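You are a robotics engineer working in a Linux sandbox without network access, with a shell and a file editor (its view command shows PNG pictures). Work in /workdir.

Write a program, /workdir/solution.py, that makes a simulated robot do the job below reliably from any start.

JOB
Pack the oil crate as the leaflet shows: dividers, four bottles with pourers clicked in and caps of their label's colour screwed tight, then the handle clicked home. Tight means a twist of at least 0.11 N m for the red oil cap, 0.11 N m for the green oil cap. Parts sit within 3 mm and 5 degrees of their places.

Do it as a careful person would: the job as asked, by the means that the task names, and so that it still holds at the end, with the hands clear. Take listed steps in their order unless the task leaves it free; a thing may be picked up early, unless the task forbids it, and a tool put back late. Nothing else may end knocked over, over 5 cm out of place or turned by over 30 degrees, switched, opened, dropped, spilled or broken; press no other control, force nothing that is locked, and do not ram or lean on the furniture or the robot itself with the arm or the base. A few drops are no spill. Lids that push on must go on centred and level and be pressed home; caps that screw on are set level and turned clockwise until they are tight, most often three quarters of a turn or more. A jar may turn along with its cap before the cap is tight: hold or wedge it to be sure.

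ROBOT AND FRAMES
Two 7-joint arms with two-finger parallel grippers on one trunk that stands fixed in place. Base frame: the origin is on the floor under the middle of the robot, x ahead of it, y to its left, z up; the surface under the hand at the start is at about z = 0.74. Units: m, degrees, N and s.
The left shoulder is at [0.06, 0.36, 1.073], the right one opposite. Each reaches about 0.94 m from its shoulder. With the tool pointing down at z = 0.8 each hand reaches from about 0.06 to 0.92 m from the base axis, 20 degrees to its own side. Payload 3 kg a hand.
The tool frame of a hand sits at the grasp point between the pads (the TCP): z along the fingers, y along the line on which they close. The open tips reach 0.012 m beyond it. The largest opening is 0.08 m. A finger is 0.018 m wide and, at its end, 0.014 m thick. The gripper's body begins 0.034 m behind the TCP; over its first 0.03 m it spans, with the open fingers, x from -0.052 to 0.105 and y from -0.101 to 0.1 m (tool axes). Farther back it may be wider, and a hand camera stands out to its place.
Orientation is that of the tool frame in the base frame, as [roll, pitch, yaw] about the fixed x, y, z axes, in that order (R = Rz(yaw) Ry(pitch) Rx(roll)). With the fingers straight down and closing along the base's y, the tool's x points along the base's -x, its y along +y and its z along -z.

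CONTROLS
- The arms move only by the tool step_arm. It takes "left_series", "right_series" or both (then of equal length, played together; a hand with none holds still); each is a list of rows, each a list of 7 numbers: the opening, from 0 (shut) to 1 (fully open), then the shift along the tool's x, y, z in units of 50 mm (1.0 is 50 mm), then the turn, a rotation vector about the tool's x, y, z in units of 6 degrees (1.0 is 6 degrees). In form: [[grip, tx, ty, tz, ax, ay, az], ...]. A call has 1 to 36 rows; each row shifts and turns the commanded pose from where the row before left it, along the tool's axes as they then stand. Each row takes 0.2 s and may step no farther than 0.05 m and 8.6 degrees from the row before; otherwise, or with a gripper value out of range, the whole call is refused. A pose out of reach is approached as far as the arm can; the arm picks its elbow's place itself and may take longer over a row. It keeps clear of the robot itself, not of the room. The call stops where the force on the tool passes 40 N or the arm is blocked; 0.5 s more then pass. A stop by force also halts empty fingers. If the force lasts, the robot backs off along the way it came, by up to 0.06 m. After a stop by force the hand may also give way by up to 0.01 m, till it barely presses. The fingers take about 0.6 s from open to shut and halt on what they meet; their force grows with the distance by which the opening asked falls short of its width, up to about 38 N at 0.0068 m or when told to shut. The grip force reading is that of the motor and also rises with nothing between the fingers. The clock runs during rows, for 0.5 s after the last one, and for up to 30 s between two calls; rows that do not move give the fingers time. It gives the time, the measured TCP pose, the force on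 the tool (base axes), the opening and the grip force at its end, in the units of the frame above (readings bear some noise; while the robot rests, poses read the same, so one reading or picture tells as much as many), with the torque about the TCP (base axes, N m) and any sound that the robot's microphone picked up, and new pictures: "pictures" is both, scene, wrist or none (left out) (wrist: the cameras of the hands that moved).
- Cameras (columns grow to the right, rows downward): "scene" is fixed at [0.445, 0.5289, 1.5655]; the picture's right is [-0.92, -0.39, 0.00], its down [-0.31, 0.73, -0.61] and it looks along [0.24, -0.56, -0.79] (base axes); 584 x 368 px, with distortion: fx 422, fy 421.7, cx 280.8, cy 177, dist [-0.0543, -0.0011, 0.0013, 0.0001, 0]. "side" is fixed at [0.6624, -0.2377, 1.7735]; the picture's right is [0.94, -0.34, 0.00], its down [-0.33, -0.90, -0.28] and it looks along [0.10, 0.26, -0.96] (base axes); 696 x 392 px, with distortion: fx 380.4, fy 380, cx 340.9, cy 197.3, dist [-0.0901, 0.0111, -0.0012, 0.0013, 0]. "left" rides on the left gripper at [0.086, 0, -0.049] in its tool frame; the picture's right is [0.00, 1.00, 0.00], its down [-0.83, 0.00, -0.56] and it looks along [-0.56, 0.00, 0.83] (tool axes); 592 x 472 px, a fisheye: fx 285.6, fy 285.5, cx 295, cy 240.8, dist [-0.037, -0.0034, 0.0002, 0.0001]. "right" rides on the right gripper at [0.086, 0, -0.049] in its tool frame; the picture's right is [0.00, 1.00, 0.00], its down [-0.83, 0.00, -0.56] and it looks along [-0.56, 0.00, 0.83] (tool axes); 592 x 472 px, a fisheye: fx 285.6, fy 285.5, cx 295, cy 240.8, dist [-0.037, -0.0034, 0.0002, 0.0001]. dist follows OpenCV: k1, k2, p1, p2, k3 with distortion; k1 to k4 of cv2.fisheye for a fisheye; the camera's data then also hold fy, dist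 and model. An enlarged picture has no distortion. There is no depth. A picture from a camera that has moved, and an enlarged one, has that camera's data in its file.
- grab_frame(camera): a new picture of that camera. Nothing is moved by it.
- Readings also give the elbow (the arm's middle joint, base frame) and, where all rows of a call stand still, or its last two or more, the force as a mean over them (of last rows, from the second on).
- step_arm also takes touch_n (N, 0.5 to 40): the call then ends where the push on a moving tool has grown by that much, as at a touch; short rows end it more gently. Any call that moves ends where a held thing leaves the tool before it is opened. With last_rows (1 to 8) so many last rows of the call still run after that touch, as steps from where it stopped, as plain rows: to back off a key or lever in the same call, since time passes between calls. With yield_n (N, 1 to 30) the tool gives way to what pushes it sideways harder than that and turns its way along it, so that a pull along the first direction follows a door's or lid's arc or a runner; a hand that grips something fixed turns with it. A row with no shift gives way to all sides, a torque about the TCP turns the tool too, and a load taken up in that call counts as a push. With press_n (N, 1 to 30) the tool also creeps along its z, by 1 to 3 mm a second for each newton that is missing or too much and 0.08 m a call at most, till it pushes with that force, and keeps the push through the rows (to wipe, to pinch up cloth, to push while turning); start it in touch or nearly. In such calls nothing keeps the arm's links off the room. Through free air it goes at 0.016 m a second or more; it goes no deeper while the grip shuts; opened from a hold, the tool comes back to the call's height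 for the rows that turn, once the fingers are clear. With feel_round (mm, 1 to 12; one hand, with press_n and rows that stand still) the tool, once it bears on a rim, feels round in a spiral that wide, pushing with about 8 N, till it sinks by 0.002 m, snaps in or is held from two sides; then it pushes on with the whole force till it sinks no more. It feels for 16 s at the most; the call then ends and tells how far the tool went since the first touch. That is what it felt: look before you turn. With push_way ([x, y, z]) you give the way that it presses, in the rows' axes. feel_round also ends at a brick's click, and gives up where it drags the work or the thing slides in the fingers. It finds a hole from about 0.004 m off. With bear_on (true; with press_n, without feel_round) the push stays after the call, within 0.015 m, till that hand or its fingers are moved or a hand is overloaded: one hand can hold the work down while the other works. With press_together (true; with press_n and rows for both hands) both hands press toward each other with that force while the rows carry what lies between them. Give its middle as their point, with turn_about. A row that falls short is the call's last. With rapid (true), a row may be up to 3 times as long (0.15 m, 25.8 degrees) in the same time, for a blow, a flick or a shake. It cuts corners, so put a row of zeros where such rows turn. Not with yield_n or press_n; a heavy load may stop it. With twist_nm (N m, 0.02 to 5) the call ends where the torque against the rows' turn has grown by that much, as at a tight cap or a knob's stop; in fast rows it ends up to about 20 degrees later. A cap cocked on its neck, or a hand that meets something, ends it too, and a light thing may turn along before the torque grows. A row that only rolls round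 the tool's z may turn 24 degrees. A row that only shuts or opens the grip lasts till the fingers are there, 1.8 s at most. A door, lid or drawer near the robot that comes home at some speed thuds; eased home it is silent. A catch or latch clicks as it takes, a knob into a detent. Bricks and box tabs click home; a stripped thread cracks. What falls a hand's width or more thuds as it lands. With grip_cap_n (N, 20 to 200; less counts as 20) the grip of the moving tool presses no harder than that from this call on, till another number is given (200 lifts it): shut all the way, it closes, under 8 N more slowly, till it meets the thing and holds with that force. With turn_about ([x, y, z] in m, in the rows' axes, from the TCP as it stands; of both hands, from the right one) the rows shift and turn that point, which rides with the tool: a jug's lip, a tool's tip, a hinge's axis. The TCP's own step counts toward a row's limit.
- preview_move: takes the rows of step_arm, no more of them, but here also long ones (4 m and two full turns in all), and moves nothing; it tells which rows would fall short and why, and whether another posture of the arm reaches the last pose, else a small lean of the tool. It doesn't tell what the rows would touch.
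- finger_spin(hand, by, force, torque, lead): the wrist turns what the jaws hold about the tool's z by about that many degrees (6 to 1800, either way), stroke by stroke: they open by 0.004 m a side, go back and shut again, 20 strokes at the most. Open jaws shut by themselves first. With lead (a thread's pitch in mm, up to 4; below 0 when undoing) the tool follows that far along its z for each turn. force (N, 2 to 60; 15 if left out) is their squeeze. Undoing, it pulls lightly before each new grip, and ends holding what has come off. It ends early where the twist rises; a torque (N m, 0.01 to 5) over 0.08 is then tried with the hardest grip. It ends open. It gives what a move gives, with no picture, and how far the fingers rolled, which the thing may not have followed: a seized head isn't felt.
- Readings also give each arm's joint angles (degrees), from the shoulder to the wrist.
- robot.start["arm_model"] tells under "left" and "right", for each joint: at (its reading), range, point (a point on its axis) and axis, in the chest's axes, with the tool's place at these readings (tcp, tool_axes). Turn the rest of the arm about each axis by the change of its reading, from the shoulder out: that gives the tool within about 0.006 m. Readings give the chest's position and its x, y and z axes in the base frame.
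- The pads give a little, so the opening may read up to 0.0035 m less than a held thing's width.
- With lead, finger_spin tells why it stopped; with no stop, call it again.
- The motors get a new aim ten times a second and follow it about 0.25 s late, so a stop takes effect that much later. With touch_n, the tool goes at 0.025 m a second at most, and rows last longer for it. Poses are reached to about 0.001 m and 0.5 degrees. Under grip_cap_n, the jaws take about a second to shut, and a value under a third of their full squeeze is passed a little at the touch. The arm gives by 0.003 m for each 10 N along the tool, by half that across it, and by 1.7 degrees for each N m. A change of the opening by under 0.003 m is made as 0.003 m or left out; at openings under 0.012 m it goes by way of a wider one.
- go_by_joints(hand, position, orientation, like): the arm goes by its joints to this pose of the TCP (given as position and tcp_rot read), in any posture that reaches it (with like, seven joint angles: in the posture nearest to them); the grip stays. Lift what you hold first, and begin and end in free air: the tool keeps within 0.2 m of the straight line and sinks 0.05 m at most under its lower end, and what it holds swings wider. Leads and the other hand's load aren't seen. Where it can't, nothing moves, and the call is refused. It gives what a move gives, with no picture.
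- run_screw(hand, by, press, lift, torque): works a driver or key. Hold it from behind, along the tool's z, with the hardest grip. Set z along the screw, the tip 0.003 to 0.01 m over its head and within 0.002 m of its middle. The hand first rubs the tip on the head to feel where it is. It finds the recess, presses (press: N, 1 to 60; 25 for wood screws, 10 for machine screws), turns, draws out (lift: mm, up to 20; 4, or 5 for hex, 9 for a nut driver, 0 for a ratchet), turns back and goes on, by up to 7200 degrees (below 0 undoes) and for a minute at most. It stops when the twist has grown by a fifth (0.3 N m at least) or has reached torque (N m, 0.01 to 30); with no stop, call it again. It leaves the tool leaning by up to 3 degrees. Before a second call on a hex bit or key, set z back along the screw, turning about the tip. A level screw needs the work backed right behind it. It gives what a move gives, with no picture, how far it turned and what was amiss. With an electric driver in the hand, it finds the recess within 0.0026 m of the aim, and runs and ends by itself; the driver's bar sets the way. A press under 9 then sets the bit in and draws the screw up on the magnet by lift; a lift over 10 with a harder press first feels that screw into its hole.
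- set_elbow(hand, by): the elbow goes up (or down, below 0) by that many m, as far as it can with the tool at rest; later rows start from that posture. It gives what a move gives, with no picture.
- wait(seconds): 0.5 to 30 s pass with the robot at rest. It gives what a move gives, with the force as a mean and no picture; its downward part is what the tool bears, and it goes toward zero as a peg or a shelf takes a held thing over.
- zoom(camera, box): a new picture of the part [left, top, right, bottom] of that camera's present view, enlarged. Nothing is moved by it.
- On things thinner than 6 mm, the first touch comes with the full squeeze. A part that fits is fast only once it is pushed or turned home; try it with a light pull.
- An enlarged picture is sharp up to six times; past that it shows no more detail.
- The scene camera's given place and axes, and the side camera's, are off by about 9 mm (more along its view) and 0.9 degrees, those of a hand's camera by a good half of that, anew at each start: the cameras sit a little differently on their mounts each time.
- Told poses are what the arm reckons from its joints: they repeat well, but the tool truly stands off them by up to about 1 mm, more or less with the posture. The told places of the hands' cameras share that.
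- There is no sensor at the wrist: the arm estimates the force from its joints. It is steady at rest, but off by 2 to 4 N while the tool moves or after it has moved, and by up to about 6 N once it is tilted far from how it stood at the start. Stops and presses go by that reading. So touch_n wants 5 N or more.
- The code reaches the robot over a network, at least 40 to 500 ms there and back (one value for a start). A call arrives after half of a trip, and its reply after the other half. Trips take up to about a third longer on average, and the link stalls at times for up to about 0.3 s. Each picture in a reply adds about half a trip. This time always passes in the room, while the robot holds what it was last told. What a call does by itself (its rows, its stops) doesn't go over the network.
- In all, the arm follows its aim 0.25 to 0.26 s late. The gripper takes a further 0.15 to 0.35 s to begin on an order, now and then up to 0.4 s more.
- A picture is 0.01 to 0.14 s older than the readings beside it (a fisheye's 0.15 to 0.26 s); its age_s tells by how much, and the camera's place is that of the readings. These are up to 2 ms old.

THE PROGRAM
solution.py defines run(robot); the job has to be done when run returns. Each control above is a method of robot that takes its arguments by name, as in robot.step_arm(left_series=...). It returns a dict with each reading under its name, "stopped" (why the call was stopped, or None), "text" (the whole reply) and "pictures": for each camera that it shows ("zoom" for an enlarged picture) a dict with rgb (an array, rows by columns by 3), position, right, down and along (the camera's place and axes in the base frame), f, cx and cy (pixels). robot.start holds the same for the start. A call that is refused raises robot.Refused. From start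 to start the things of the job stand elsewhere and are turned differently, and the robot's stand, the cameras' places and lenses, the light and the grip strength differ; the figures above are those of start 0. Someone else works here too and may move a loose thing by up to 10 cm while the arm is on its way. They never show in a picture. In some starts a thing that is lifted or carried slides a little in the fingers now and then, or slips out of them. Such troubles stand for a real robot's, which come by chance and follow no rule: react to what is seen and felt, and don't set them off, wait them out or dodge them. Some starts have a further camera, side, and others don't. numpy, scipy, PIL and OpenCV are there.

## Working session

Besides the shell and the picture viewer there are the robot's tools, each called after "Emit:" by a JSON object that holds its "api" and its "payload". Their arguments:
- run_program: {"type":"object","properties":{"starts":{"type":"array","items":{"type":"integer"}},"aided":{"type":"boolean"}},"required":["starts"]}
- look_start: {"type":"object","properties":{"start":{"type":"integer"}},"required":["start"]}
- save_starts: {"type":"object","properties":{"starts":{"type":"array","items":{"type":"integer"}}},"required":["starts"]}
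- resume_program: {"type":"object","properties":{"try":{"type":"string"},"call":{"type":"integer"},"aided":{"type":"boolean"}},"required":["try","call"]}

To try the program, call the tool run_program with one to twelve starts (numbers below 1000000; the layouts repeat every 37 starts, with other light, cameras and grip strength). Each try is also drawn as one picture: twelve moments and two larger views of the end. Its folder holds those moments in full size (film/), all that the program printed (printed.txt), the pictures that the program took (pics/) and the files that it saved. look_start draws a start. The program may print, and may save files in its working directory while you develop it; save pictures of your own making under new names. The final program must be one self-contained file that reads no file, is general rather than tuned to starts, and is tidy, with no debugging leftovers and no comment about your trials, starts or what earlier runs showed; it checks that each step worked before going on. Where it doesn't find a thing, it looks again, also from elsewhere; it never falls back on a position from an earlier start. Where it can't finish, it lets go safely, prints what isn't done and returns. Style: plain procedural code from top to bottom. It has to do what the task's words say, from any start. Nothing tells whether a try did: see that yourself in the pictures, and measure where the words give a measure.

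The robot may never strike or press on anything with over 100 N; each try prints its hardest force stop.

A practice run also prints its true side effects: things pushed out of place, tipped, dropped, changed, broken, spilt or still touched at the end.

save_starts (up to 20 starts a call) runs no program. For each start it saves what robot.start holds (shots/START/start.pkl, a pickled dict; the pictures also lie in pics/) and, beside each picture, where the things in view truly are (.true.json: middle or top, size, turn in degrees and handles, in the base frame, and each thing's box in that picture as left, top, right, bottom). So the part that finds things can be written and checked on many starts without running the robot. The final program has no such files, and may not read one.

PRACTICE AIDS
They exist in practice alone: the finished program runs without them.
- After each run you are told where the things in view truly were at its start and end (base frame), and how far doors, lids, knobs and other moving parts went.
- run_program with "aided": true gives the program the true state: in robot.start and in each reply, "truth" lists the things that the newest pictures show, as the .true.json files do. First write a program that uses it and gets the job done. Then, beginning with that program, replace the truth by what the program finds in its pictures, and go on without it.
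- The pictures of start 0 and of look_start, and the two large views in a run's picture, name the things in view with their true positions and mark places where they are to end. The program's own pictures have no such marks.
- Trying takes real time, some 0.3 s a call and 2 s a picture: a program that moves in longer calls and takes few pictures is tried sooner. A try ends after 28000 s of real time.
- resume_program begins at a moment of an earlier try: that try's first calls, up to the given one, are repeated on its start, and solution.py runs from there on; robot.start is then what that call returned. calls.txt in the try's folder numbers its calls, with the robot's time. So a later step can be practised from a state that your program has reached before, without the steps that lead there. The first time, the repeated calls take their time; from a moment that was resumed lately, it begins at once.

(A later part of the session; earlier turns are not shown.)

```bash
cd /workdir && cat src/g_plan.py
```

```text
# ---------------------------------------------------------------- choosing grips and ways

# For each family: how wide it is between the pads, and how much wider the fingers open around it.
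GRIP_WIDTH = {"crate": 0.0088, "divider": 0.005, "bottle": 0.026, "pourer": 0.013, "cap": 0.032, "handle": 0.013}
GRIP_PLAY = {"crate": 0.016, "divider": 0.018, "bottle": 0.016, "pourer": 0.014, "cap": 0.016, "handle": 0.016}
RELEASE_PLAY = 0.008

# Where along its axis a toppled thing is held, and how wide it is there.
TOPPLED_GRIP = {"pourer": (0.0105, 0.0225), "cap": (0.015, 0.032)}

STEEPEST_LEAN = 55
FINGERTIP = 0.012


def hand_boxes(opening):
    """Low and high corners of the boxes that make up the half of a hand on its +y side."""
    half = opening / 2
    return np.array([[(-0.0095, half, -0.008), (0.0095, half + 0.0145, FINGERTIP)],
                     [(-0.012, half + 0.004, -0.034), (0.012, half + 0.026, -0.008)],
                     [(-0.026, 0, -0.105), (0.026, 0.103, -0.034)],
                     [(-0.053, 0, -0.09), (0.106, 0.017, -0.034)],
                     [(-0.05, 0, -0.2), (0.05, 0.105, -0.105)]])


def hand_points(opening, step):
    half = np.vstack([grid(*[np.linspace(a, b, int((b - a) / step) + 2) for a, b in box.T]) for box in hand_boxes(opening)])
    return np.vstack([half, half * (1, -1, 1)])


HAND_CORNERS = hand_points(0.04, 1)


def obstacles(*ignored):
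    """Points of all that stands around, and the thing to which each belongs."""
    things = [thing for thing in world.things if not (thing.holder or thing in ignored or thing.seat and world.crate.holder)]
    clouds = [world.fixtures] + [cloud_of(thing) for thing in things]
    return np.vstack(clouds), np.repeat(np.array([None] + things), [len(cloud) for cloud in clouds])


def is_toppled(thing):
    """Tells of a small part whether it lies; one hand can stand it up."""
    return is_round(thing) and tilt_of(thing.pose) > 20


def has_fallen(thing):
    """Tells of a big part whether it lies; it takes both hands to bring it upright."""
    return not is_round(thing) and slant_of(thing.pose) > 20


def can_park(thing):
    return thing is not None and not thing.seat and family(thing) in ("bottle", "pourer", "cap")


def gaps_to_hand(local, opening):
    """Distances from the hand of points that are given in the tool's axes."""
    boxes, local = hand_boxes(opening)[:, :, None], np.c_[local[:, 0], abs(local[:, 1]), local[:, 2]]
    return np.linalg.norm(np.maximum(boxes[:, 0] - local, local - boxes[:, 1]).clip(0), axis=2).min(0)


def off_middle(hand, tool):
    return abs(angles_of(hand, tool)[0] - middle_yaw(hand, tool[:3, 3]))


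def rate(hand, tool, opening, around):
    """The cost of a tool pose, and the loose things that would have to make way for it."""
    spare, twist = spare_reach(hand, tool), off_middle(hand, tool)
    if spare < 0.004 or twist > 150 or SIDE[hand] * tool[1, 3] < -0.25 or tilt_of(tool) < 180 - STEEPEST_LEAN:
        return np.inf, set()
    corners = apply(tool, HAND_CORNERS)
    if (corners[:, 2] - level_at(corners)).min() < 0.0005:
        return np.inf, set()
    points, owners = around
    local = apply(inverse(tool), points)
    near = (abs(local[:, :2]).max(1) < 0.13) & (local[:, 2] < 0.03)
    gaps = gaps_to_hand(local[near], opening)
    blockers = set(filter(can_park, set(owners[near][gaps < 0.004])))
    gap = gaps[[owner not in blockers for owner in owners[near]] if blockers else ...].min(initial=1)
    if gap < 0.001:
        return np.inf, set()
    cost = ramp(gap, 0.016, 0.004) + 6 * ramp(gap, 0.004, 0.001) + ramp(spare, 0.02, 0.004) + 0.4 * (twist / 150) ** 2
    return cost + 3 * len(blockers), blockers


def way_to_hold(hold, width, cost=0.0, lean=np.eye(4), rest=np.eye(4), slack=0.003):
    """The tool's pose in a thing's axes; the thing may have to follow a lean of the tool, and may be put down at a slant."""
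    return SimpleNamespace(hold=hold, width=width, cost=cost, lean=lean, rest=rest, slack=slack)


def toppled_holds(thing):
    """Holds from the side of the thing's top, each with the least slant at which it can then be put down."""
    (height, width), tilt = TOPPLED_GRIP[family(thing)], tilt_of(thing.pose)
    upward = thing.pose[2, :3]
    spins = [bearing(-upward)] if tilt < 170 else range(0, 360, 30)
    slants = sorted(turn[1] + more for turn, _, _ in RESTS[thing.kind] for more in range(0, 32, 2))
    rests = [resting(thing.kind, (0, slant, 0)) for slant in slants if slant < tilt - 20]
    ways = []
    for spin, pitch, yaw, beyond in grid(spins, span(54, 3), (0, 180), (0, 0.003, 0.006)):
        hold = frame((0, 0, height), (0, pitch - tilt, 0)) @ tool_pose((0, 0, beyond), yaw)
        rest = next((rest for rest in rests if apply(rest @ hold, HAND_CORNERS)[:, 2].min() > 0.002), None)
        if rest is not None:
            spun = upright(0, 0, 0, spin)
            steepest = max(abs(pitch), abs(pitch - tilt + tilt_of(rest)))
            ways.append(way_to_hold(spun @ hold, width, 0.15 * tilt_of(rest) + 0.02 * steepest + 50 * beyond, rest=rest @ inverse(spun)))
    return ways


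def pinches(thing):
    """Holds across the width of a big part that lies, which leave its top free for the other hand."""
    if family(thing) == "divider":
        sites = [(frame((along, 0, 0.028), (side, 0, 0)), 0.056) for side, along in grid((90, -90), (-0.046, 0.046))]
        beyonds, pitches, rolls = (0.006, 0.0105, 0.012), span(15, 15), span(18, 3)
    elif family(thing) == "bottle":
        sites = [(upright(0, 0, 0.05 + along, side) @ frame(turn=(0, 90, 0)), 0.058 if side % 90 else 0.046)
                 for side, along in grid(range(0, 360, 45), span(0.03, 0.015))]
        beyonds, pitches, rolls = (0, 0.006, 0.012), span(45, 15), [0]
    else:
        sites = [(frame((leg, 0, 0.08 + along), (side, 0, 0)) @ upright(0, 0, 0, 90), 0.0055)
                 for leg, side, along in grid((-0.06325, 0.06325), (90, -90), span(0.03, 0.015))]
        beyonds, pitches, rolls = (0, 0.005, 0.009), span(15, 15), [0]
    ways = []
    for (site, width), beyond, pitch, roll in product(sites, beyonds, pitches, rolls):
        turned = site @ frame(turn=(roll, pitch, 0))
        if abs((thing.pose @ turned)[2, 1]) < (0.08 if roll else 0.4) and tilt_of(thing.pose @ turned) < STEEPEST_LEAN:
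            sunk, across = width * np.sin(np.radians(abs(roll))) / 2, width * np.cos(np.radians(roll))
            cost = 150 * beyond + 0.04 * abs(pitch) + 0.1 * abs(roll)
            ways += [way_to_hold(turned @ tool_pose((0, 0, beyond - sunk), yaw), across, cost, slack=0.25 * width + 0.002) for yaw in (0, 180)]
    return ways


def holds(thing):
    width = GRIP_WIDTH[family(thing)]
    if is_toppled(thing):
        return toppled_holds(thing)
    if family(thing) == "crate":
        return [way_to_hold(upright(0, 0, 0, side) @ tool_pose((0.0556, along, 0.058), yaw), width)
                for side, along, yaw in grid(range(0, 360, 90), (-0.027, 0.027), (90, -90))]
    if family(thing) == "divider":
        ways = []
        edges = (0, 180) if has_fallen(thing) else [180 * (tilt_of(thing.pose) > 90)]
        for edge, along, yaw in grid(edges, (0, -0.016, 0.016, -0.028, 0.028), (0, 180)):
            hold = frame((0, 0, 0.028), (edge, 0, 0)) @ tool_pose((along, 0, 0.019), yaw)
            sway = 90 - tilt_of(thing.pose @ hold @ frame(turn=(-90, 0, 0)))
            roll = 0 if has_fallen(thing) else np.sign(sway) * max(0, abs(sway) - 6)
            lean = frame((0, 0, 0.041), (roll, 0, 0)) @ frame((0, 0, -0.041))
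            ways.append(way_to_hold(hold, width, 60 * abs(along) + 0.3 * abs(roll), lean))
        return ways
    if family(thing) == "handle":
        return [way_to_hold(tool_pose((0, 0, 0.15), yaw, (roll, 0, 0)), width, 0.15 * abs(roll)) for yaw, roll in grid((0, 180), span(24, 3))]
    height = {"bottle": 0.121, "pourer": 0.0265, "cap": 0.027}[family(thing)]
    return [way_to_hold(tool_pose((0, 0, height + 0.00012 * abs(pitch)), yaw) @ frame(turn=(0, pitch, 0)), width, 0.6 * abs(pitch))
            for yaw, pitch in grid(range(0, 360, 15), span(14, 7))]


def failures_near(hand, pick):
    """The cost of trying again what went wrong before."""
    return 3 * sum(hand == other and apart(pick, failed) < 0.02 and np.linalg.norm(turn_of(inverse(pick) @ failed)) < 25
                   for other, failed in world.failed_picks)


def reachable(hand, thing, ways):
    """Those of the ways that are open to this hand where the thing rests, cheapest first."""
    around, options = obstacles(thing), []
    for way in sorted(ways, key=lambda way: way.cost):
        if options and way.cost > min(option.cost for option in options) + 4:
            break
        pick = thing.pose @ way.hold @ way.lean
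        cost, blockers = rate(hand, pick, way.width + GRIP_PLAY[family(thing)], around)
        cost += failures_near(hand, pick)
        if cost < np.inf:
            options.append(SimpleNamespace(**{**vars(way), "cost": way.cost + cost}, hand=hand, thing=thing, pick=pick,
                                           blockers=blockers, passing=None))
    return sorted(options, key=lambda option: option.cost)


def hands_clear(pinch, way, play):
    """Tells whether both hands can hold one thing in these ways, and whether each can draw back from there."""
    points = hand_points(way.width + play, 0.012)
    between = inverse(pinch.hold) @ way.hold
    apart_by = [frame((0, 0, back)) @ between for back in (0, 0.03, 0.06)] + [between @ frame((0, 0, -back)) for back in (0.03, 0.06)]
    return all(gaps_to_hand(apply(pose, points), pinch.width + play).min() > 0.007 for pose in apart_by)


def meeting_pose(holds_of):
    """The pose at which both hands hold a thing at ease, each leaning in from its own side; or None."""
    left, right = [holds_of[hand] for hand in HANDS]
    turn = Rotation.align_vectors([-UP, (0, -1, 0)], [left[:3, 2] + right[:3, 2], left[:3, 2] - right[:3, 2]])[0]
    vee = frame(turn=turn.as_rotvec(degrees=True)) @ frame(-(left[:3, 3] + right[:3, 3]) / 2)
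    poses = [upright(min(tray[0, 3] for tray in world.trays) - 0.06, 0, 1.02, yaw) @ vee for yaw in sorted(span(40, 20), key=abs)]
    return next((pose for pose in poses if all(off_middle(hand, pose @ hold) < 110 and spare_reach(hand, pose @ hold) > 0.02
                                                and tilt_of(pose @ hold) > 130 for hand, hold in holds_of.items())), None)


def passed_on(hand, thing):
    """The ways in which this hand can get a fallen thing from the other one, which pinches it as it lies."""
    giver, options = OTHER[hand], []
    first_steps = reachable(giver, thing, pinches(thing))[:40]
    for way in [way for way in holds(thing) if way.cost < 2]:
        for pinch in first_steps:
            meeting = meeting_pose({giver: pinch.hold, hand: way.hold})
            if meeting is not None and hands_clear(pinch, way, GRIP_PLAY[family(thing)]):
                options.append(SimpleNamespace(**{**vars(pinch), **vars(way), "hand": hand, "cost": 4 + pinch.cost + way.cost, "passing": pinch},
                                               meeting=meeting))
                break
    return options


def pick_options(hand, thing):
    """The ways in which this hand can come to hold the thing, cheapest first."""
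    options = reachable(hand, thing, holds(thing))[:4 if is_round(thing) else 30]
    return sorted(options + (passed_on(hand, thing) if has_fallen(thing) else []), key=lambda option: option.cost)


def all_pick_options(thing):
    return sorted((option for hand in HANDS for option in pick_options(hand, thing)), key=lambda option: option.cost)


def plan_move(options, targets, ignored=()):
    """The cheapest pick together with a way to put the thing at one of the target poses, or None."""
    best = None
    for option in options:
        hand, around = option.hand, obstacles(option.thing, *ignored)
        for target in targets:
            if best and option.cost >= best.cost:
                break
            put = target @ option.rest @ option.hold
            cost, blockers = rate(hand, put, option.width + RELEASE_PLAY, around)
            cost += option.cost + abs(angles_of(hand, put)[0] - angles_of(hand, option.pick)[0]) / 900
            if cost < (best.cost if best else np.inf):
                best = SimpleNamespace(**{**vars(option), "cost": cost, "blockers": option.blockers | blockers},
                                       target=target @ option.rest, put=put)
    return best


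def turned_alike(pose, step):
    return [pose @ upright(0, 0, 0, yaw) for yaw in range(0, 360, step)]


def within_reach(hand, tool):
    toward = heading(bearing(SHOULDER[hand] - tool[:3, 3]))
    while spare_reach(hand, tool) < 0.004:
        tool = shifted(tool, 0.003 * toward)
    return tool


def route_down(hand, goal):
    """Poses that lead to a goal close by: level till over it, then down."""
    return [shifted(goal, max(0, world.aim[hand][2, 3] - goal[2, 3]) * UP), goal]


def skyline(points, spread):
    """A function that tells how far given points lie below the highest of these points within the spread."""
    origin = vec(AREA[0][0] - 0.3, AREA[1][0] - 0.3)
    heights = np.full((260, 400), TRAY, np.float32)

    def cells(places):
        return tuple(np.clip(((places[:, :2] - origin) / 0.005).astype(int), 0, np.array(heights.shape) - 1).T)

    np.maximum.at(heights, cells(points), points[:, 2])
    heights = cv2.dilate(heights, cv2.getStructuringElement(cv2.MORPH_ELLIPSE, (2 * round(spread / 0.005) + 1,) * 2))
    return lambda places: heights[cells(places)] - places[:, 2]


def route(hand, goal):
    """Poses that lead to the goal: up, across above all that stands between, and down."""
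    start, held, depth_of = world.aim[hand], held_by(hand), skyline(obstacles()[0], 0.02)
    body = hand_points(max(width_of(hand), world.opening[hand]), 0.015)
    if held:
        body = np.vstack([body, apply(held.grip, SHAPES[held.kind].cloud) + 0.012 * UP])
    top = max(start[2, 3], goal[2, 3])
    for pose in [start] + steps_between(hand, start, goal, 0.015):
        top = max(top, pose[2, 3] + 0.015 + depth_of(apply(pose, body)).max())
    return [within_reach(hand, shifted(pose, (top - pose[2, 3]) * UP)) for pose in (start, goal) if top > pose[2, 3] + 0.001] + [goal]


def lying_flat(thing):
    """The pose of a fallen part once it has sunk flat on the table."""
    sides = [thing.pose[:3, :3] @ heading(side) for side in range(90, 450, 90 if family(thing) == "bottle" else 180)]
    middle = middle_of(thing)
    pose = frame(middle, turn_between(max(sides, key=lambda side: side[2]), UP)) @ shifted(thing.pose, -middle)
    return shifted(pose, (TABLE - apply(pose, SHAPES[thing.kind].cloud)[:, 2].min()) * UP)


def slides(thing):
    """Straight ways along which a fallen part can slide to where it can be pinched, each with its cost and blockers."""
    points, owners = around = obstacles(thing)
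    loose = np.array([can_park(owner) for owner in owners])
    depth_of, cloud, flat = skyline(points[~loose], 0.005), cloud_of(thing), Thing(thing.kind, lying_flat(thing))
    level_pinches = [pinch for pinch in pinches(flat) if tilt_of(flat.pose @ pinch.hold) > 179]
    for direction, length in grid(range(0, 360, 20), np.arange(0.02, 0.17, 0.02)):
        way = length * heading(direction)
        swept = [cloud + part * way for part in np.linspace(0, 1, 12)]
        snags = [(depth_of(places) > 0.006).sum() for places in swept]
        end = Thing(thing.kind, shifted(flat.pose, way + (level_at(middle_of(flat) + way) - TABLE) * UP))
        if room_at(cloud_of(end)).min() < 0.003 or depth_of(cloud_of(end)).max() > 0.006:
            continue
        cost, blockers = min((rate(hand, end.pose @ pinch.hold, pinch.width + GRIP_PLAY[family(thing)], around)
                              for hand in HANDS for pinch in level_pinches), key=lambda rating: rating[0])
        met = set(owners[loose][cKDTree(np.vstack(swept)[:, :2]).query(points[loose, :2])[0] < 0.01])
        cost += 15 * length + 3 * len(met - blockers) + 100 * (max(snags) - snags[0]) / len(cloud)
        if cost < np.inf:
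            yield SimpleNamespace(cost=cost, blockers=blockers | met, way=way, end=end, swept=np.vstack(swept))


def plan_slide(thing):
    """The cheapest way to slide a fallen part to open ground under shut fingers, or None."""
    around, best, middle = obstacles(thing), None, middle_of(thing)
    spots = middle + 0.6 * (cloud_of(thing)[::len(cloud_of(thing)) // 16] - middle)
    spots[:, 2] += skyline(cloud_of(thing), 0.01)(spots) + FINGERTIP
    for slide in sorted(slides(thing), key=lambda slide: slide.cost)[:6]:
        for hand, spot, yaw in product(HANDS, spots, range(0, 360, 30)):
            last = vec(*(spot + slide.way)[:2], cloud_of(slide.end)[:, 2].max() + FINGERTIP)
            tools = [tool_pose(place, yaw) for place in np.linspace(spot, last, 4)]
            cost, blockers = slide.cost + 30 * np.linalg.norm((spot - middle)[:2]) + failures_near(hand, tools[0]), slide.blockers
            for tool in tools:
                if cost < (best.cost if best else np.inf):
                    more, in_the_way = rate(hand, tool, 0, around)
                    cost, blockers = cost + more - 3 * len(in_the_way & blockers), blockers | in_the_way
            if cost < (best.cost if best else np.inf):
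                best = SimpleNamespace(**{**vars(slide), "cost": cost, "blockers": blockers}, hand=hand, thing=thing, width=0,
                                       pick=tools[0], put=tools[-1], passing=None)
    return best
```

```bash
cd /workdir && cat src/i_job.py
```

```text
# ---------------------------------------------------------------- taking and putting

NOTHING = np.zeros((1, 3))


def way_back(tool):
    """A direction in which to draw back from a hold: along the fingers, and upward as far as the gap between them allows."""
    return (UP - tool[2, 1] * tool[:3, 1] - tool[:3, 2]) / 2


def close_on(plan, back):
    """Brings the open fingers over the last stretch to a thing, and shuts them on it."""
    hand, thing = plan.hand, plan.thing
    pick = thing.pose @ plan.hold @ plan.lean
    move_exactly(hand, shifted(pick, back))
    if feel(hand, -back, 8):
        raise Trouble(f"the hand met something on its way to the {thing.kind}")
    set_opening(hand, 0)
    if abs(width_of(hand) - plan.width) > plan.slack:
        raise Trouble(f"the fingers didn't close well on the {thing.kind}")
    miss = inverse(tool_of(hand)) @ pick
    thing.grip = frame(miss[:3, 3] * (1, 0, 1), turn_of(miss) * (0, 1, 0)) @ inverse(plan.hold)
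    thing.holder, world.held_width[hand] = hand, plan.width


def pick_up(plan):
    hand, thing = plan.hand, plan.thing
    make_way_for(hand)
    world.failed_picks.append((hand, plan.pick))
    world.opening[hand] = min(plan.width + GRIP_PLAY[family(thing)], FULL_OPENING)
    views = [look(hand, *route(hand, shifted(plan.pick, 0.04 * way_back(plan.pick))))]
    if is_round(thing):
        views = [enlarge(views[0], cloud_of(thing))]
    if not locate(thing, views, 0.008, 6, 0.0003):
        raise Trouble(f"the {thing.kind} isn't where it was")
    thing.origin = thing.pose
    close_on(plan, 0.028 * way_back(plan.pick))
    world.failed_picks.pop()


def pass_on(plan):
    """Holds a pinched thing out to the other hand, which takes it by its top; the hand that ends up empty draws back."""
    giver, hand, thing = plan.passing.hand, plan.hand, plan.thing
    lift(giver, 0.025)
    views = [look(giver, *route(giver, plan.meeting @ plan.passing.hold))]
    world.busy.add(hand)
    world.opening[hand] = plan.width + GRIP_PLAY[family(thing)]
    try:
        for back in (0.12, 0.05):
            if not measure_grip(thing, views + [look(hand, thing.pose @ plan.hold @ frame((0, 0, -back)))], "pinch"):
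                raise Trouble(f"the {thing.kind} can't be made out in the fingers")
        close_on(plan, -0.028 * (thing.pose @ plan.hold)[:3, 2])
    finally:
        for empty in filter(lambda either: not held_by(either), HANDS):
            set_opening(empty, width_of(empty) + RELEASE_PLAY)
            move(empty, world.aim[empty] @ frame((0, 0, -0.08)), stride=0.02)
    make_way_for(hand)


def take(plan):
    pick_up(plan.passing or plan)
    if plan.passing:
        pass_on(plan)


def let_go(hand, thing, pose):
    """Opens the fingers around a thing that now rests at this pose, and draws back."""
    thing.holder = None
    relocate(thing, pose)
    set_opening(hand, world.held_width[hand] + RELEASE_PLAY)
    move(hand, shifted(world.aim[hand], 0.045 * way_back(world.aim[hand])), stride=0.02)


def set_down(plan):
    """Carries the held thing to a free place and stands it there, or as nearly as the hand can."""
    hand, thing, righted = plan.hand, plan.thing, is_toppled(plan.thing)
    lift(hand, 0.025)
    view = look(hand, *route(hand, shifted(plan.put, 0.012 * UP)))
    if righted:
        lowest = min(cloud_of(thing)[:, 2].min(), apply(tool_of(hand), HAND_CORNERS)[:, 2].min() - 0.001)
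        feel(hand, (level_at(plan.target[:3, 3]) + 0.0005 - lowest) * UP, 6)
        let_go(hand, thing, thing.pose)
        inspect(thing)
        return
    if family(thing) in GRIP_RANGES and measure_grip(thing, [view, enlarge(view, cloud_of(thing))]):
        move(hand, shifted(plan.target @ inverse(thing.grip), 0.008 * UP))
    feel(hand, -0.02 * UP, 6)
    let_go(hand, thing, plan.target)
    if not locate(thing, [look(hand)], 0.008, 8, 0.0003):
        raise Trouble(f"the {thing.kind} doesn't stand where it was put")


def free_places(thing, needed):
    """Poses at which a loose thing can stand clear of the points that are needed for other work, best first."""
    model = SHAPES[thing.kind]
    radius = np.linalg.norm(model.cloud[:, :2], axis=1).max() + 0.02 * is_toppled(thing)
    spots = thing.pose[:3, 3] + grid(span(0.5, 0.01), span(0.5, 0.01), [0])
    spots = spots[room_at(spots) > radius + 0.005]

    def distance_to(points):
        return cKDTree(points[:, :2]).query(spots[:, :2])[0] - radius

    others = distance_to(np.vstack([cloud_of(other) for other in world.things if other is not thing]))
    wanted = distance_to(np.vstack([cloud_of(other) for other in world.things if family(other) in ("crate", "divider", "handle")]))
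    cost = 3 * np.linalg.norm(spots - thing.pose[:3, 3], axis=1) + ramp(others, 0.04, 0.01) + ramp(wanted, 0.11, 0.04)
    if is_toppled(thing):
        cost += 3 * ramp(others, 0.1, 0.01) + ramp(room_at(spots), 0.06, 0.03)
    cost[(others < 0.01) | (distance_to(needed[needed[:, 2] < TRAY + model.high[2] + 0.01]) < 0.018)] = np.inf
    return [upright(*spots[k, :2], level_at(spots[k])) for k in np.argsort(cost)[:400:8] if cost[k] < np.inf]


def room_to_pick(plan):
    first = plan.passing or plan
    return apply(first.pick, hand_points(first.width + GRIP_PLAY[family(plan.thing)], 0.008))


def can_take(plan):
    """Asks the robot whether its arms can do a pick and the put that follows."""
    first = plan.passing or plan
    make_way_for(first.hand)
    ways = {first.hand: route(first.hand, first.pick)}
    for step in (plan.passing, plan) if plan.passing else ():
        ways.setdefault(step.hand, []).append(plan.meeting @ step.hold)
    ways[plan.hand] += [shifted(plan.put, 0.1 * UP), plan.put]
    return all(can_reach(hand, *poses) for hand, poses in ways.items())


def park(thing, needed=NOTHING, depth=0):
    """Stands a loose thing somewhere clear of the points that are needed for other work; tells whether anything was moved."""
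    options = all_pick_options(thing)[:4 if is_round(thing) else 12]
    if options and all(option.blockers for option in options) and depth < 2:
        return any(park(other, np.vstack([needed, room_to_pick(options[0])]), depth + 1) for other in options[0].blockers)
    for place in free_places(thing, needed):
        plan = plan_move([option for option in options if not option.blockers], turned_alike(place, 20))
        if plan and not plan.blockers and can_take(plan):
            take(plan)
            set_down(plan)
            return True
    return False


def clear_way(plan, needed=NOTHING):
    """Parks one of the things that stand in the way of a plan; tells whether it could."""
    needed = np.vstack([needed, room_to_pick(plan), apply(plan.put, hand_points(plan.width + RELEASE_PLAY, 0.008))])
    return any(park(thing, needed) for thing in sorted(plan.blockers, key=lambda thing: -SHAPES[thing.kind].high[2]))


def slide_clear(thing):
    """Does one step toward sliding a fallen part to where it can be pinched; tells whether it could."""
    plan = plan_slide(thing)
    if not plan or plan.blockers:
        return plan and clear_way(plan, plan.swept)
    hand = plan.hand
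    make_way_for(hand)
    world.failed_picks.append((hand, plan.pick))
    world.opening[hand] = 0
    if not locate(thing, [look(hand, *route(hand, shifted(plan.pick, 0.04 * UP)))], 0.008, 6, 0.0003):
        raise Trouble(f"the {thing.kind} isn't where it was")
    feel(hand, -0.055 * UP, 6)
    play({hand: still(hand, 2) + rows_through(hand, [shifted(world.aim[hand], plan.way)], 0.005)}, press_n=8)
    thing.pose = plan.end.pose
    look_over_table()
    return True


# ---------------------------------------------------------------- getting ready

LONGEST_DRAW = 0.045


def stand_up_toppled():
    """Does one step toward standing up what lies; tells whether one was needed."""
    toppled = [thing for thing in world.things if is_toppled(thing)]
    if toppled and not any(map(park, toppled)):
        raise Trouble(f"no way is found to stand up the {toppled[0].kind}")
    return bool(toppled)


def draw_tray_closer():
    """If the far divider is out of reach, draws its tray a little closer by the near one; tells whether a step was done."""
    dividers = sorted((thing for thing in world.things if thing.kind == "divider" and not thing.seat), key=lambda thing: thing.pose[0, 3])
    if len(dividers) < 2 or world.tray_drawn:
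        return False
    near, far = dividers
    toward = heading(180 + wrap(yaw_of(near.pose) + 90, 180))
    picks = [far.pose @ way.hold @ way.lean for way in holds(far) if way.cost < 2.3]
    way = next((way for way in np.arange(0, LONGEST_DRAW, 0.002) for pick in picks
                if spare_reach("left", shifted(pick, way * toward)) > 0.006), LONGEST_DRAW)
    if way < 0.003:
        return False
    way = min(way + 0.01, LONGEST_DRAW)
    plan = plan_move(all_pick_options(near), [shifted(near.pose, way * toward)], [far])
    if not plan:
        return False
    tray = min(world.trays, key=lambda tray: apart(tray, near.pose))
    swept = apply(shifted(tray, way * toward), grid(*[span(half, 0.005) for half in TRAY_HALF + 0.01], [0]))
    swept = swept[off_tray(swept) > 0]
    plan.blockers |= {thing for thing in world.things if can_park(thing) and off_tray(middle_of(thing)) > 0
                      and cKDTree(swept[:, :2]).query(cloud_of(thing)[:, :2])[0].min() < 0.004}
    if plan.blockers:
        return clear_way(plan, swept)
    take(plan)
    world.tray_drawn = True
    world.stands = [(shifted(pose, way * toward) if apart(pose, near.pose) < 0.1 else pose, *size) for pose, *size in world.stands]
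    move(plan.hand, plan.put, stride=0.002)
    let_go(plan.hand, near, plan.target)
    for thing in world.things:
        if thing is not near and (abs(apply(inverse(tray), middle_of(thing))[:2]) < TRAY_HALF).all():
            thing.pose = shifted(thing.pose, way * toward)
    look_over_table()
    return True


def farther_shoulder(places):
    return np.max([np.linalg.norm(places[..., :2] - SHOULDER[hand][:2], axis=-1) for hand in HANDS], axis=0)


def bring_crate_closer():
    """Does one step toward standing the crate where both hands reach all of it; tells whether one was needed."""
    crate = world.crate
    now = farther_shoulder(crate.pose[:3, 3])
    if now < 0.75 or any(seat.part and seat.kind != "divider" for seat in world.seats):
        return False
    footprint = grid(span(0.06, 0.01), span(0.06, 0.01), [0])
    footprint = np.vstack([footprint, grid([-0.071, 0.071], span(0.015, 0.015), [0])])
    places = crate.pose[:3, 3] + grid(span(0.25, 0.01), span(0.25, 0.01), [0])
    places = places[(room_at(places) > 0.06) & (off_tray(places) > 0) & (farther_shoulder(places) < now - 0.015)]
    loose = [thing for thing in world.things if thing is not crate and not thing.seat]
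    choices = []
    for place in places:
        for turn in span(45, 15):
            target = upright(*place[:2], TABLE, yaw_of(crate.pose) + turn)
            room = room_at(apply(target, footprint)).min()
            if room > 0.005:
                local = apply(inverse(target), [middle_of(thing) for thing in loose])
                gaps = (abs(local[:, :2]) - (0.07, 0.06)).max(1) - [SHAPES[thing.kind].high[1] * 1.2 for thing in loose]
                cost = 120 * max(0, farther_shoulder(place) - 0.73) + abs(turn) / 60 + ramp(room, 0.02, 0.005)
                cost += 2 * apart(target, crate.pose) + (2 * (gaps < 0.01) + ramp(gaps, 0.035, 0.01)).sum()
                choices.append((cost, target, {thing for thing, gap in zip(loose, gaps) if gap < 0.01}))
    options = all_pick_options(crate)
    for cost, target, in_the_way in sorted(choices, key=lambda choice: choice[0])[:20]:
        plan = plan_move(options, [target], in_the_way)
        if plan and all(map(can_park, in_the_way)) and cost < 120 * (now - 0.73):
            plan.blockers |= in_the_way
            if plan.blockers:
                return clear_way(plan, apply(target, footprint))
            take(plan)
            set_down(plan)
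            return True
    return False


# ---------------------------------------------------------------- packing

# For each family: how far above its seat it begins to go in, from how much higher the seat is looked at,
# how far above the seat it may come to rest before it is made fast, and how often it is tried.
ENTRY = {"divider": 0.058, "bottle": 0.058, "pourer": 0.008, "cap": 0.0145, "handle": 0.024}
LOOK_FROM = {"divider": 0.02, "bottle": 0.015, "pourer": 0.022, "cap": 0.036, "handle": 0.015}
RESTS_WITHIN = {"divider": 0.003, "bottle": 0.004, "pourer": 0.005, "cap": 0.0115, "handle": 0.007}
ATTEMPTS = {"divider": 4, "bottle": 4, "pourer": 6, "cap": 8, "handle": 4}

# Where the attempts aim, in the tool's axes, from the measured place.
FEELING_ROUND = np.array([(0, 0), (1.2, 0), (-1.2, 0), (0, 0), (0, 1), (0, -1), (2.4, 0), (-2.4, 0)]) / 1000

# A part that has gone in this deep is let go and looked at: it may have slid in the fingers and be home already.
SURELY_IN = 0.036

# In N m: well above the 0.11 that counts as tight.
CAP_TWIST = 0.28


def make_seats():
    """Where each part belongs, in the order of the leaflet: in the crate's axes, or in those of the part below."""
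    def seat(kind, pose, stage, below=None):
        return SimpleNamespace(kind=kind, pose=pose, stage=stage, below=below, part=None, done=False)

    seats = [seat("divider", upright(0, 0, 0.008), 0), seat("divider", upright(0, 0, 0.064, 90) @ frame(turn=(180, 0, 0)), 1)]
    for x in (-0.02725, 0.02725):
        for y, colour in ((-0.02725, "green"), (0.02725, "red")):
            bottle = seat(colour + " bottle", upright(x, y, 0.008), 2)
            pourer = seat("pourer", upright(0, 0, 0.12), 3, bottle)
            seats += [bottle, pourer, seat(colour + " cap", upright(0, 0, -0.004), 4, pourer)]
    return sorted(seats + [seat("handle", upright(0, 0, 0.036), 5)], key=lambda seat: seat.stage)


def plan_packing(seats):
    """The cheapest way to fill one of the seats, or to go on with a part that is in its seat but not yet fast."""
    plans = []
    for thing in world.things:
        fitting = [seat for seat in seats if seat.kind == thing.kind and (seat.part is thing or not (seat.part or thing.seat))]
        for hand in HANDS if fitting else ():
            options = pick_options(hand, thing)
            for seat in fitting:
                beneath = [parent_of(seat), parent_of(seat.below)] if seat.below else []
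                plan = plan_move(options, turned_alike(seat_pose(seat), 15 if is_round(thing) else 180), beneath)
                if plan:
                    plan.seat, plan.turn = seat, inverse(seat_pose(seat)) @ plan.target
                    plans.append(plan)
    return min(plans, key=lambda plan: plan.cost + 0.5 * (plan.hand not in world.busy), default=None)


def aim_of(plan):
    """The tool pose that brings the held part to its seat, as both were last measured."""
    return seat_pose(plan.seat) @ plan.turn @ inverse(plan.thing.grip)


def check_crate(view):
    if not locate(world.crate, [view], 0.006, 4, 0.001):
        raise Trouble("the crate isn't where it was")


def measure_both(plan, view):
    """Measures the held part and its seat in the same pictures, so that the camera's errors cancel."""
    thing, parent = plan.thing, parent_of(plan.seat)
    check_crate(view)
    if family(thing) not in GRIP_RANGES:
        return
    views = [view, enlarge(view, np.vstack([cloud_of(thing), cloud_in(plan.seat)]))]
    if not measure_grip(thing, views):
        raise Trouble(f"the {thing.kind} can't be made out in the fingers")
    if parent is not world.crate:
        relocate(parent, shifted(parent.pose, seat_pose(parent.seat)[:3, 3] - parent.pose[:3, 3]))
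        locate(parent, views, 0.0025, 2, 0.0001)


def height_over(hand, goal):
    return tool_of(hand)[2, 3] - goal[2, 3]


def nudge_down(hand, goal, height):
    """Pushes lightly toward a height over the goal, and wiggles if that is resisted; tells whether the tool got there."""
    move_to = shifted(goal, height * UP)
    play({hand: rows_through(hand, [move_to], 0.003)})
    if is_held_up(hand):
        wiggle(hand)
    return not is_held_up(hand)


def push_down(hand, goal, rests_within):
    """Feels down toward the goal, with a wiggle where the part sticks; tells whether it got there."""
    for _ in range(6):
        feel(hand, -(height_over(hand, goal) + 0.008) * UP, 6)
        if height_over(hand, goal) < rests_within:
            return True
        if not nudge_down(hand, goal, height_over(hand, goal) - 0.003):
            break
    return False


def ease_in(hand, goal, entry, rests_within):
    """Lowers the held part into a narrow place; tells whether it went all the way."""
    if family(held_by(hand)) == "cap":
        feel(hand, -(height_over(hand, goal) + 0.002) * UP, 6)
        return height_over(hand, goal) < rests_within
    if feel(hand, (entry + 0.004 - height_over(hand, goal)) * UP, 8):
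        return False
    return (all(nudge_down(hand, goal, max(entry - depth, rests_within)) for depth in (0.003, 0.006))
            and push_down(hand, goal, rests_within))


def lower_into_seat(plan):
    hand, kind = plan.hand, family(plan.thing)
    over = (ENTRY[kind] + LOOK_FROM[kind]) * UP
    packed = np.vstack([cloud_of(thing) for thing in world.things if thing.seat or thing is world.crate])
    lift(hand, 0.025)
    clear = shifted(aim_of(plan), (packed[:, 2].max() + 0.03 - cloud_in(plan.seat)[:, 2].min()) * UP)
    check_crate(look(hand, *route(hand, within_reach(hand, clear))))
    for aside in FEELING_ROUND[:ATTEMPTS[kind]]:
        measure_both(plan, look(hand, *route_down(hand, shifted(aim_of(plan), over))))
        goal = aim_of(plan) @ frame((*aside, 0))
        move_exactly(hand, shifted(goal, over))
        if ease_in(hand, goal, ENTRY[kind], RESTS_WITHIN[kind]) or height_over(hand, goal) < ENTRY[kind] - SURELY_IN:
            return
        move(hand, shifted(goal, over), stride=0.02)
    raise Trouble(f"the {plan.thing.kind} won't go in")


def click_home(hand):
    """Presses the held part into its seat; tells whether it was heard to click."""
    return any("snap" in play({hand: still(hand, 10)}, press_n=30)["text"] for _ in range(2))


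def twists_hard(hand, turn):
    """Turns the gripped cap slowly, bearing down on it so that the crate stays put; tells whether the twist rose."""
    reply = play({hand: still(hand, 3) + turning(hand, 3, turn // 3)}, press_n=20, twist_nm=CAP_TWIST)
    return "torque" in (reply["stopped"] or "")


def screw_tight(hand):
    """Runs the held cap down its three turns of thread; tells whether it was found tight twice at one angle.

    The bottle turns along till it wedges in its cell, so it is turned back toward the middle of that play.
    """
    x, y, _ = world.aim[hand][:3, 3]
    play({hand: turning(hand, 7, 4)}, press_n=5)
    held_by(hand).holder = None
    call("finger_spin", hand=hand, by=930, torque=CAP_TWIST, lead=3)
    for _ in range(5):
        place = vec(x, y, tool_of(hand)[2, 3])
        set_opening(hand, GRIP_WIDTH["cap"] + RELEASE_PLAY)
        move(hand, tool_pose(place, middle_yaw(hand, place) + 50))
        set_opening(hand, 0)
        if twists_hard(hand, 99):
            play({hand: turning(hand, -1.5, 2)})
            if twists_hard(hand, 12):
                play({hand: turning(hand, -1.5, 2)})
                return True
    return False


def is_home(hand, seat):
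    """Looks at a part that was just let go; tells whether it sits right in its seat."""
    view = look(hand)
    if family(seat.part) == "divider":
        place, (yaw, _) = world.aim[hand][:3, 3] + 0.045 * UP, angles_of(hand, world.aim[hand])
        across = tool_pose(place, yaw + np.copysign(70, middle_yaw(hand, place) - yaw))
        views = [view, look(hand, *route(hand, across))]
    else:
        views = [view, enlarge(view, cloud_of(seat.part))]
    if family(seat.part) == "cap":
        about_cap = frame(tool_of(hand)[:3, 3])
        relocate(world.crate, fit_pose(world.crate, [view], (0.003, 0.003, 0, 0, 0, 24), (0.003, 0.003, 0.0005, 0, 0, 4), about_cap)[0])
    if not (locate(world.crate, [view], 0.006, 4, 0.001) and locate(seat.part, views, 0.004, 4, 0.003)):
        raise Trouble(f"the {seat.kind} isn't seen in its place")
    miss = middle_of(seat.part) - apply(seat_pose(seat), SHAPES[seat.kind].middle)
    if np.linalg.norm(miss[:2]) > 0.005 or miss[2] > 0.003:
        return False
    relocate(seat.part, shifted(seat.part.pose, -miss[2] * UP))
    return True


def pack(plan):
    hand, thing, seat = plan.hand, plan.thing, plan.seat
    again = seat.part is thing
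    take(plan)
    if not again:
        lower_into_seat(plan)
        thing.seat, seat.part = seat, thing
    if family(thing) == "cap":
        fast = tilt_of(tool_of(hand)) > 178.5 and screw_tight(hand)
    elif family(thing) in ("pourer", "handle"):
        fast = click_home(hand) or again
    else:
        fast = not again or push_down(hand, aim_of(plan), RESTS_WITHIN[family(thing)])
    height = 0 if fast else max(0, height_over(hand, aim_of(plan)))
    let_go(hand, thing, shifted(seat_pose(seat) @ plan.turn, height * UP))
    seat.done = is_home(hand, seat) and fast
    if again and not seat.done:
        raise Trouble(f"the {thing.kind} isn't fast in its place")


def work_on(seats):
    """Does the next thing that brings one of these seats closer to being done."""
    if stand_up_toppled() or draw_tray_closer() or bring_crate_closer():
        return
    plan = plan_packing([seat for seat in seats if seat.part] or seats)
    if plan and not plan.blockers:
        pack(plan)
    elif not (plan and clear_way(plan) or any(can_park(thing) and park(thing) or slide_clear(thing) for thing in world.things if has_fallen(thing))):
        raise Trouble(f"no way is found to pack a {seats[0].kind}")


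def put_back(thing):
    """Returns a held thing to where it was taken; if it was turned upright since, it is stood on a free place."""
    hand, around = thing.holder, obstacles()
    rest = resting(thing.kind, (180 * (thing.grip[2, 2] > 0), 0, 0))
    targets = [thing.origin]
    if tilt_of(thing.origin @ inverse(thing.grip)) < 180 - STEEPEST_LEAN:
        targets = [target @ rest for place in free_places(thing, NOTHING) for target in turned_alike(place, 30)]
    target = min(targets, key=lambda target: round(min(99, rate(hand, target @ inverse(thing.grip), world.held_width[hand], around)[0])))
    goal, entry = target @ inverse(thing.grip), STANDS[thing.kind][1] - 0.005 if thing.kind in STANDS else 0.002
    make_way_for(hand)
    move(hand, *route(hand, shifted(goal, (entry + 0.03) * UP)))
    ease_in(hand, goal, entry, 0.002)
    let_go(hand, thing, target)


def free_hands():
    for hand in HANDS:
        if held_by(hand):
            put_back(held_by(hand))
        elif world.opening[hand] == 0:
            set_opening(hand, width_of(hand) + RELEASE_PLAY)


def clear_hands():
    for hand in HANDS:
        move(hand, *route(hand, tool_pose(HOME[hand], 0)))


# ---------------------------------------------------------------- the whole job

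MOST_STEPS = 90
MOST_TROUBLES = 10


def begin(robot):
    world.robot, world.reading = robot, dict(robot.start)
    world.aim = {hand: tool_of(hand) for hand in HANDS}
    world.mount = {hand: NOMINAL_MOUNT for hand in HANDS}
    world.wood = {hand: np.zeros(3, np.float32) for hand in HANDS}
    world.opening = {hand: FULL_OPENING for hand in HANDS}
    world.held_width, world.busy = {}, set()
    world.things, world.trays, world.stands, world.crate = [], [], [], None
    world.fixtures, world.tray_drawn, world.failed_picks = NOTHING, False, []
    world.seats = make_seats()


def run(robot):
    begin(robot)
    must_look, troubles = True, 0
    for _ in range(MOST_STEPS):
        if not open_seats() or troubles == MOST_TROUBLES:
            break
        try:
            if must_look:
                free_hands()
                look_over_table()
            must_look = False
            work_on(open_seats())
        except (Trouble, robot.Refused) as trouble:
            print(f"Trouble: {trouble}.")
            must_look, troubles = True, troubles + 1
    for last_step in (free_hands, free_hands, clear_hands):
        try:
            last_step()
        except (Trouble, robot.Refused) as trouble:
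            print(f"Trouble: {trouble}.")
    undone = [seat.kind for seat in world.seats if not seat.done]
    print("Not done: " + ", ".join(undone) + "." if undone else "The crate is packed.")
```

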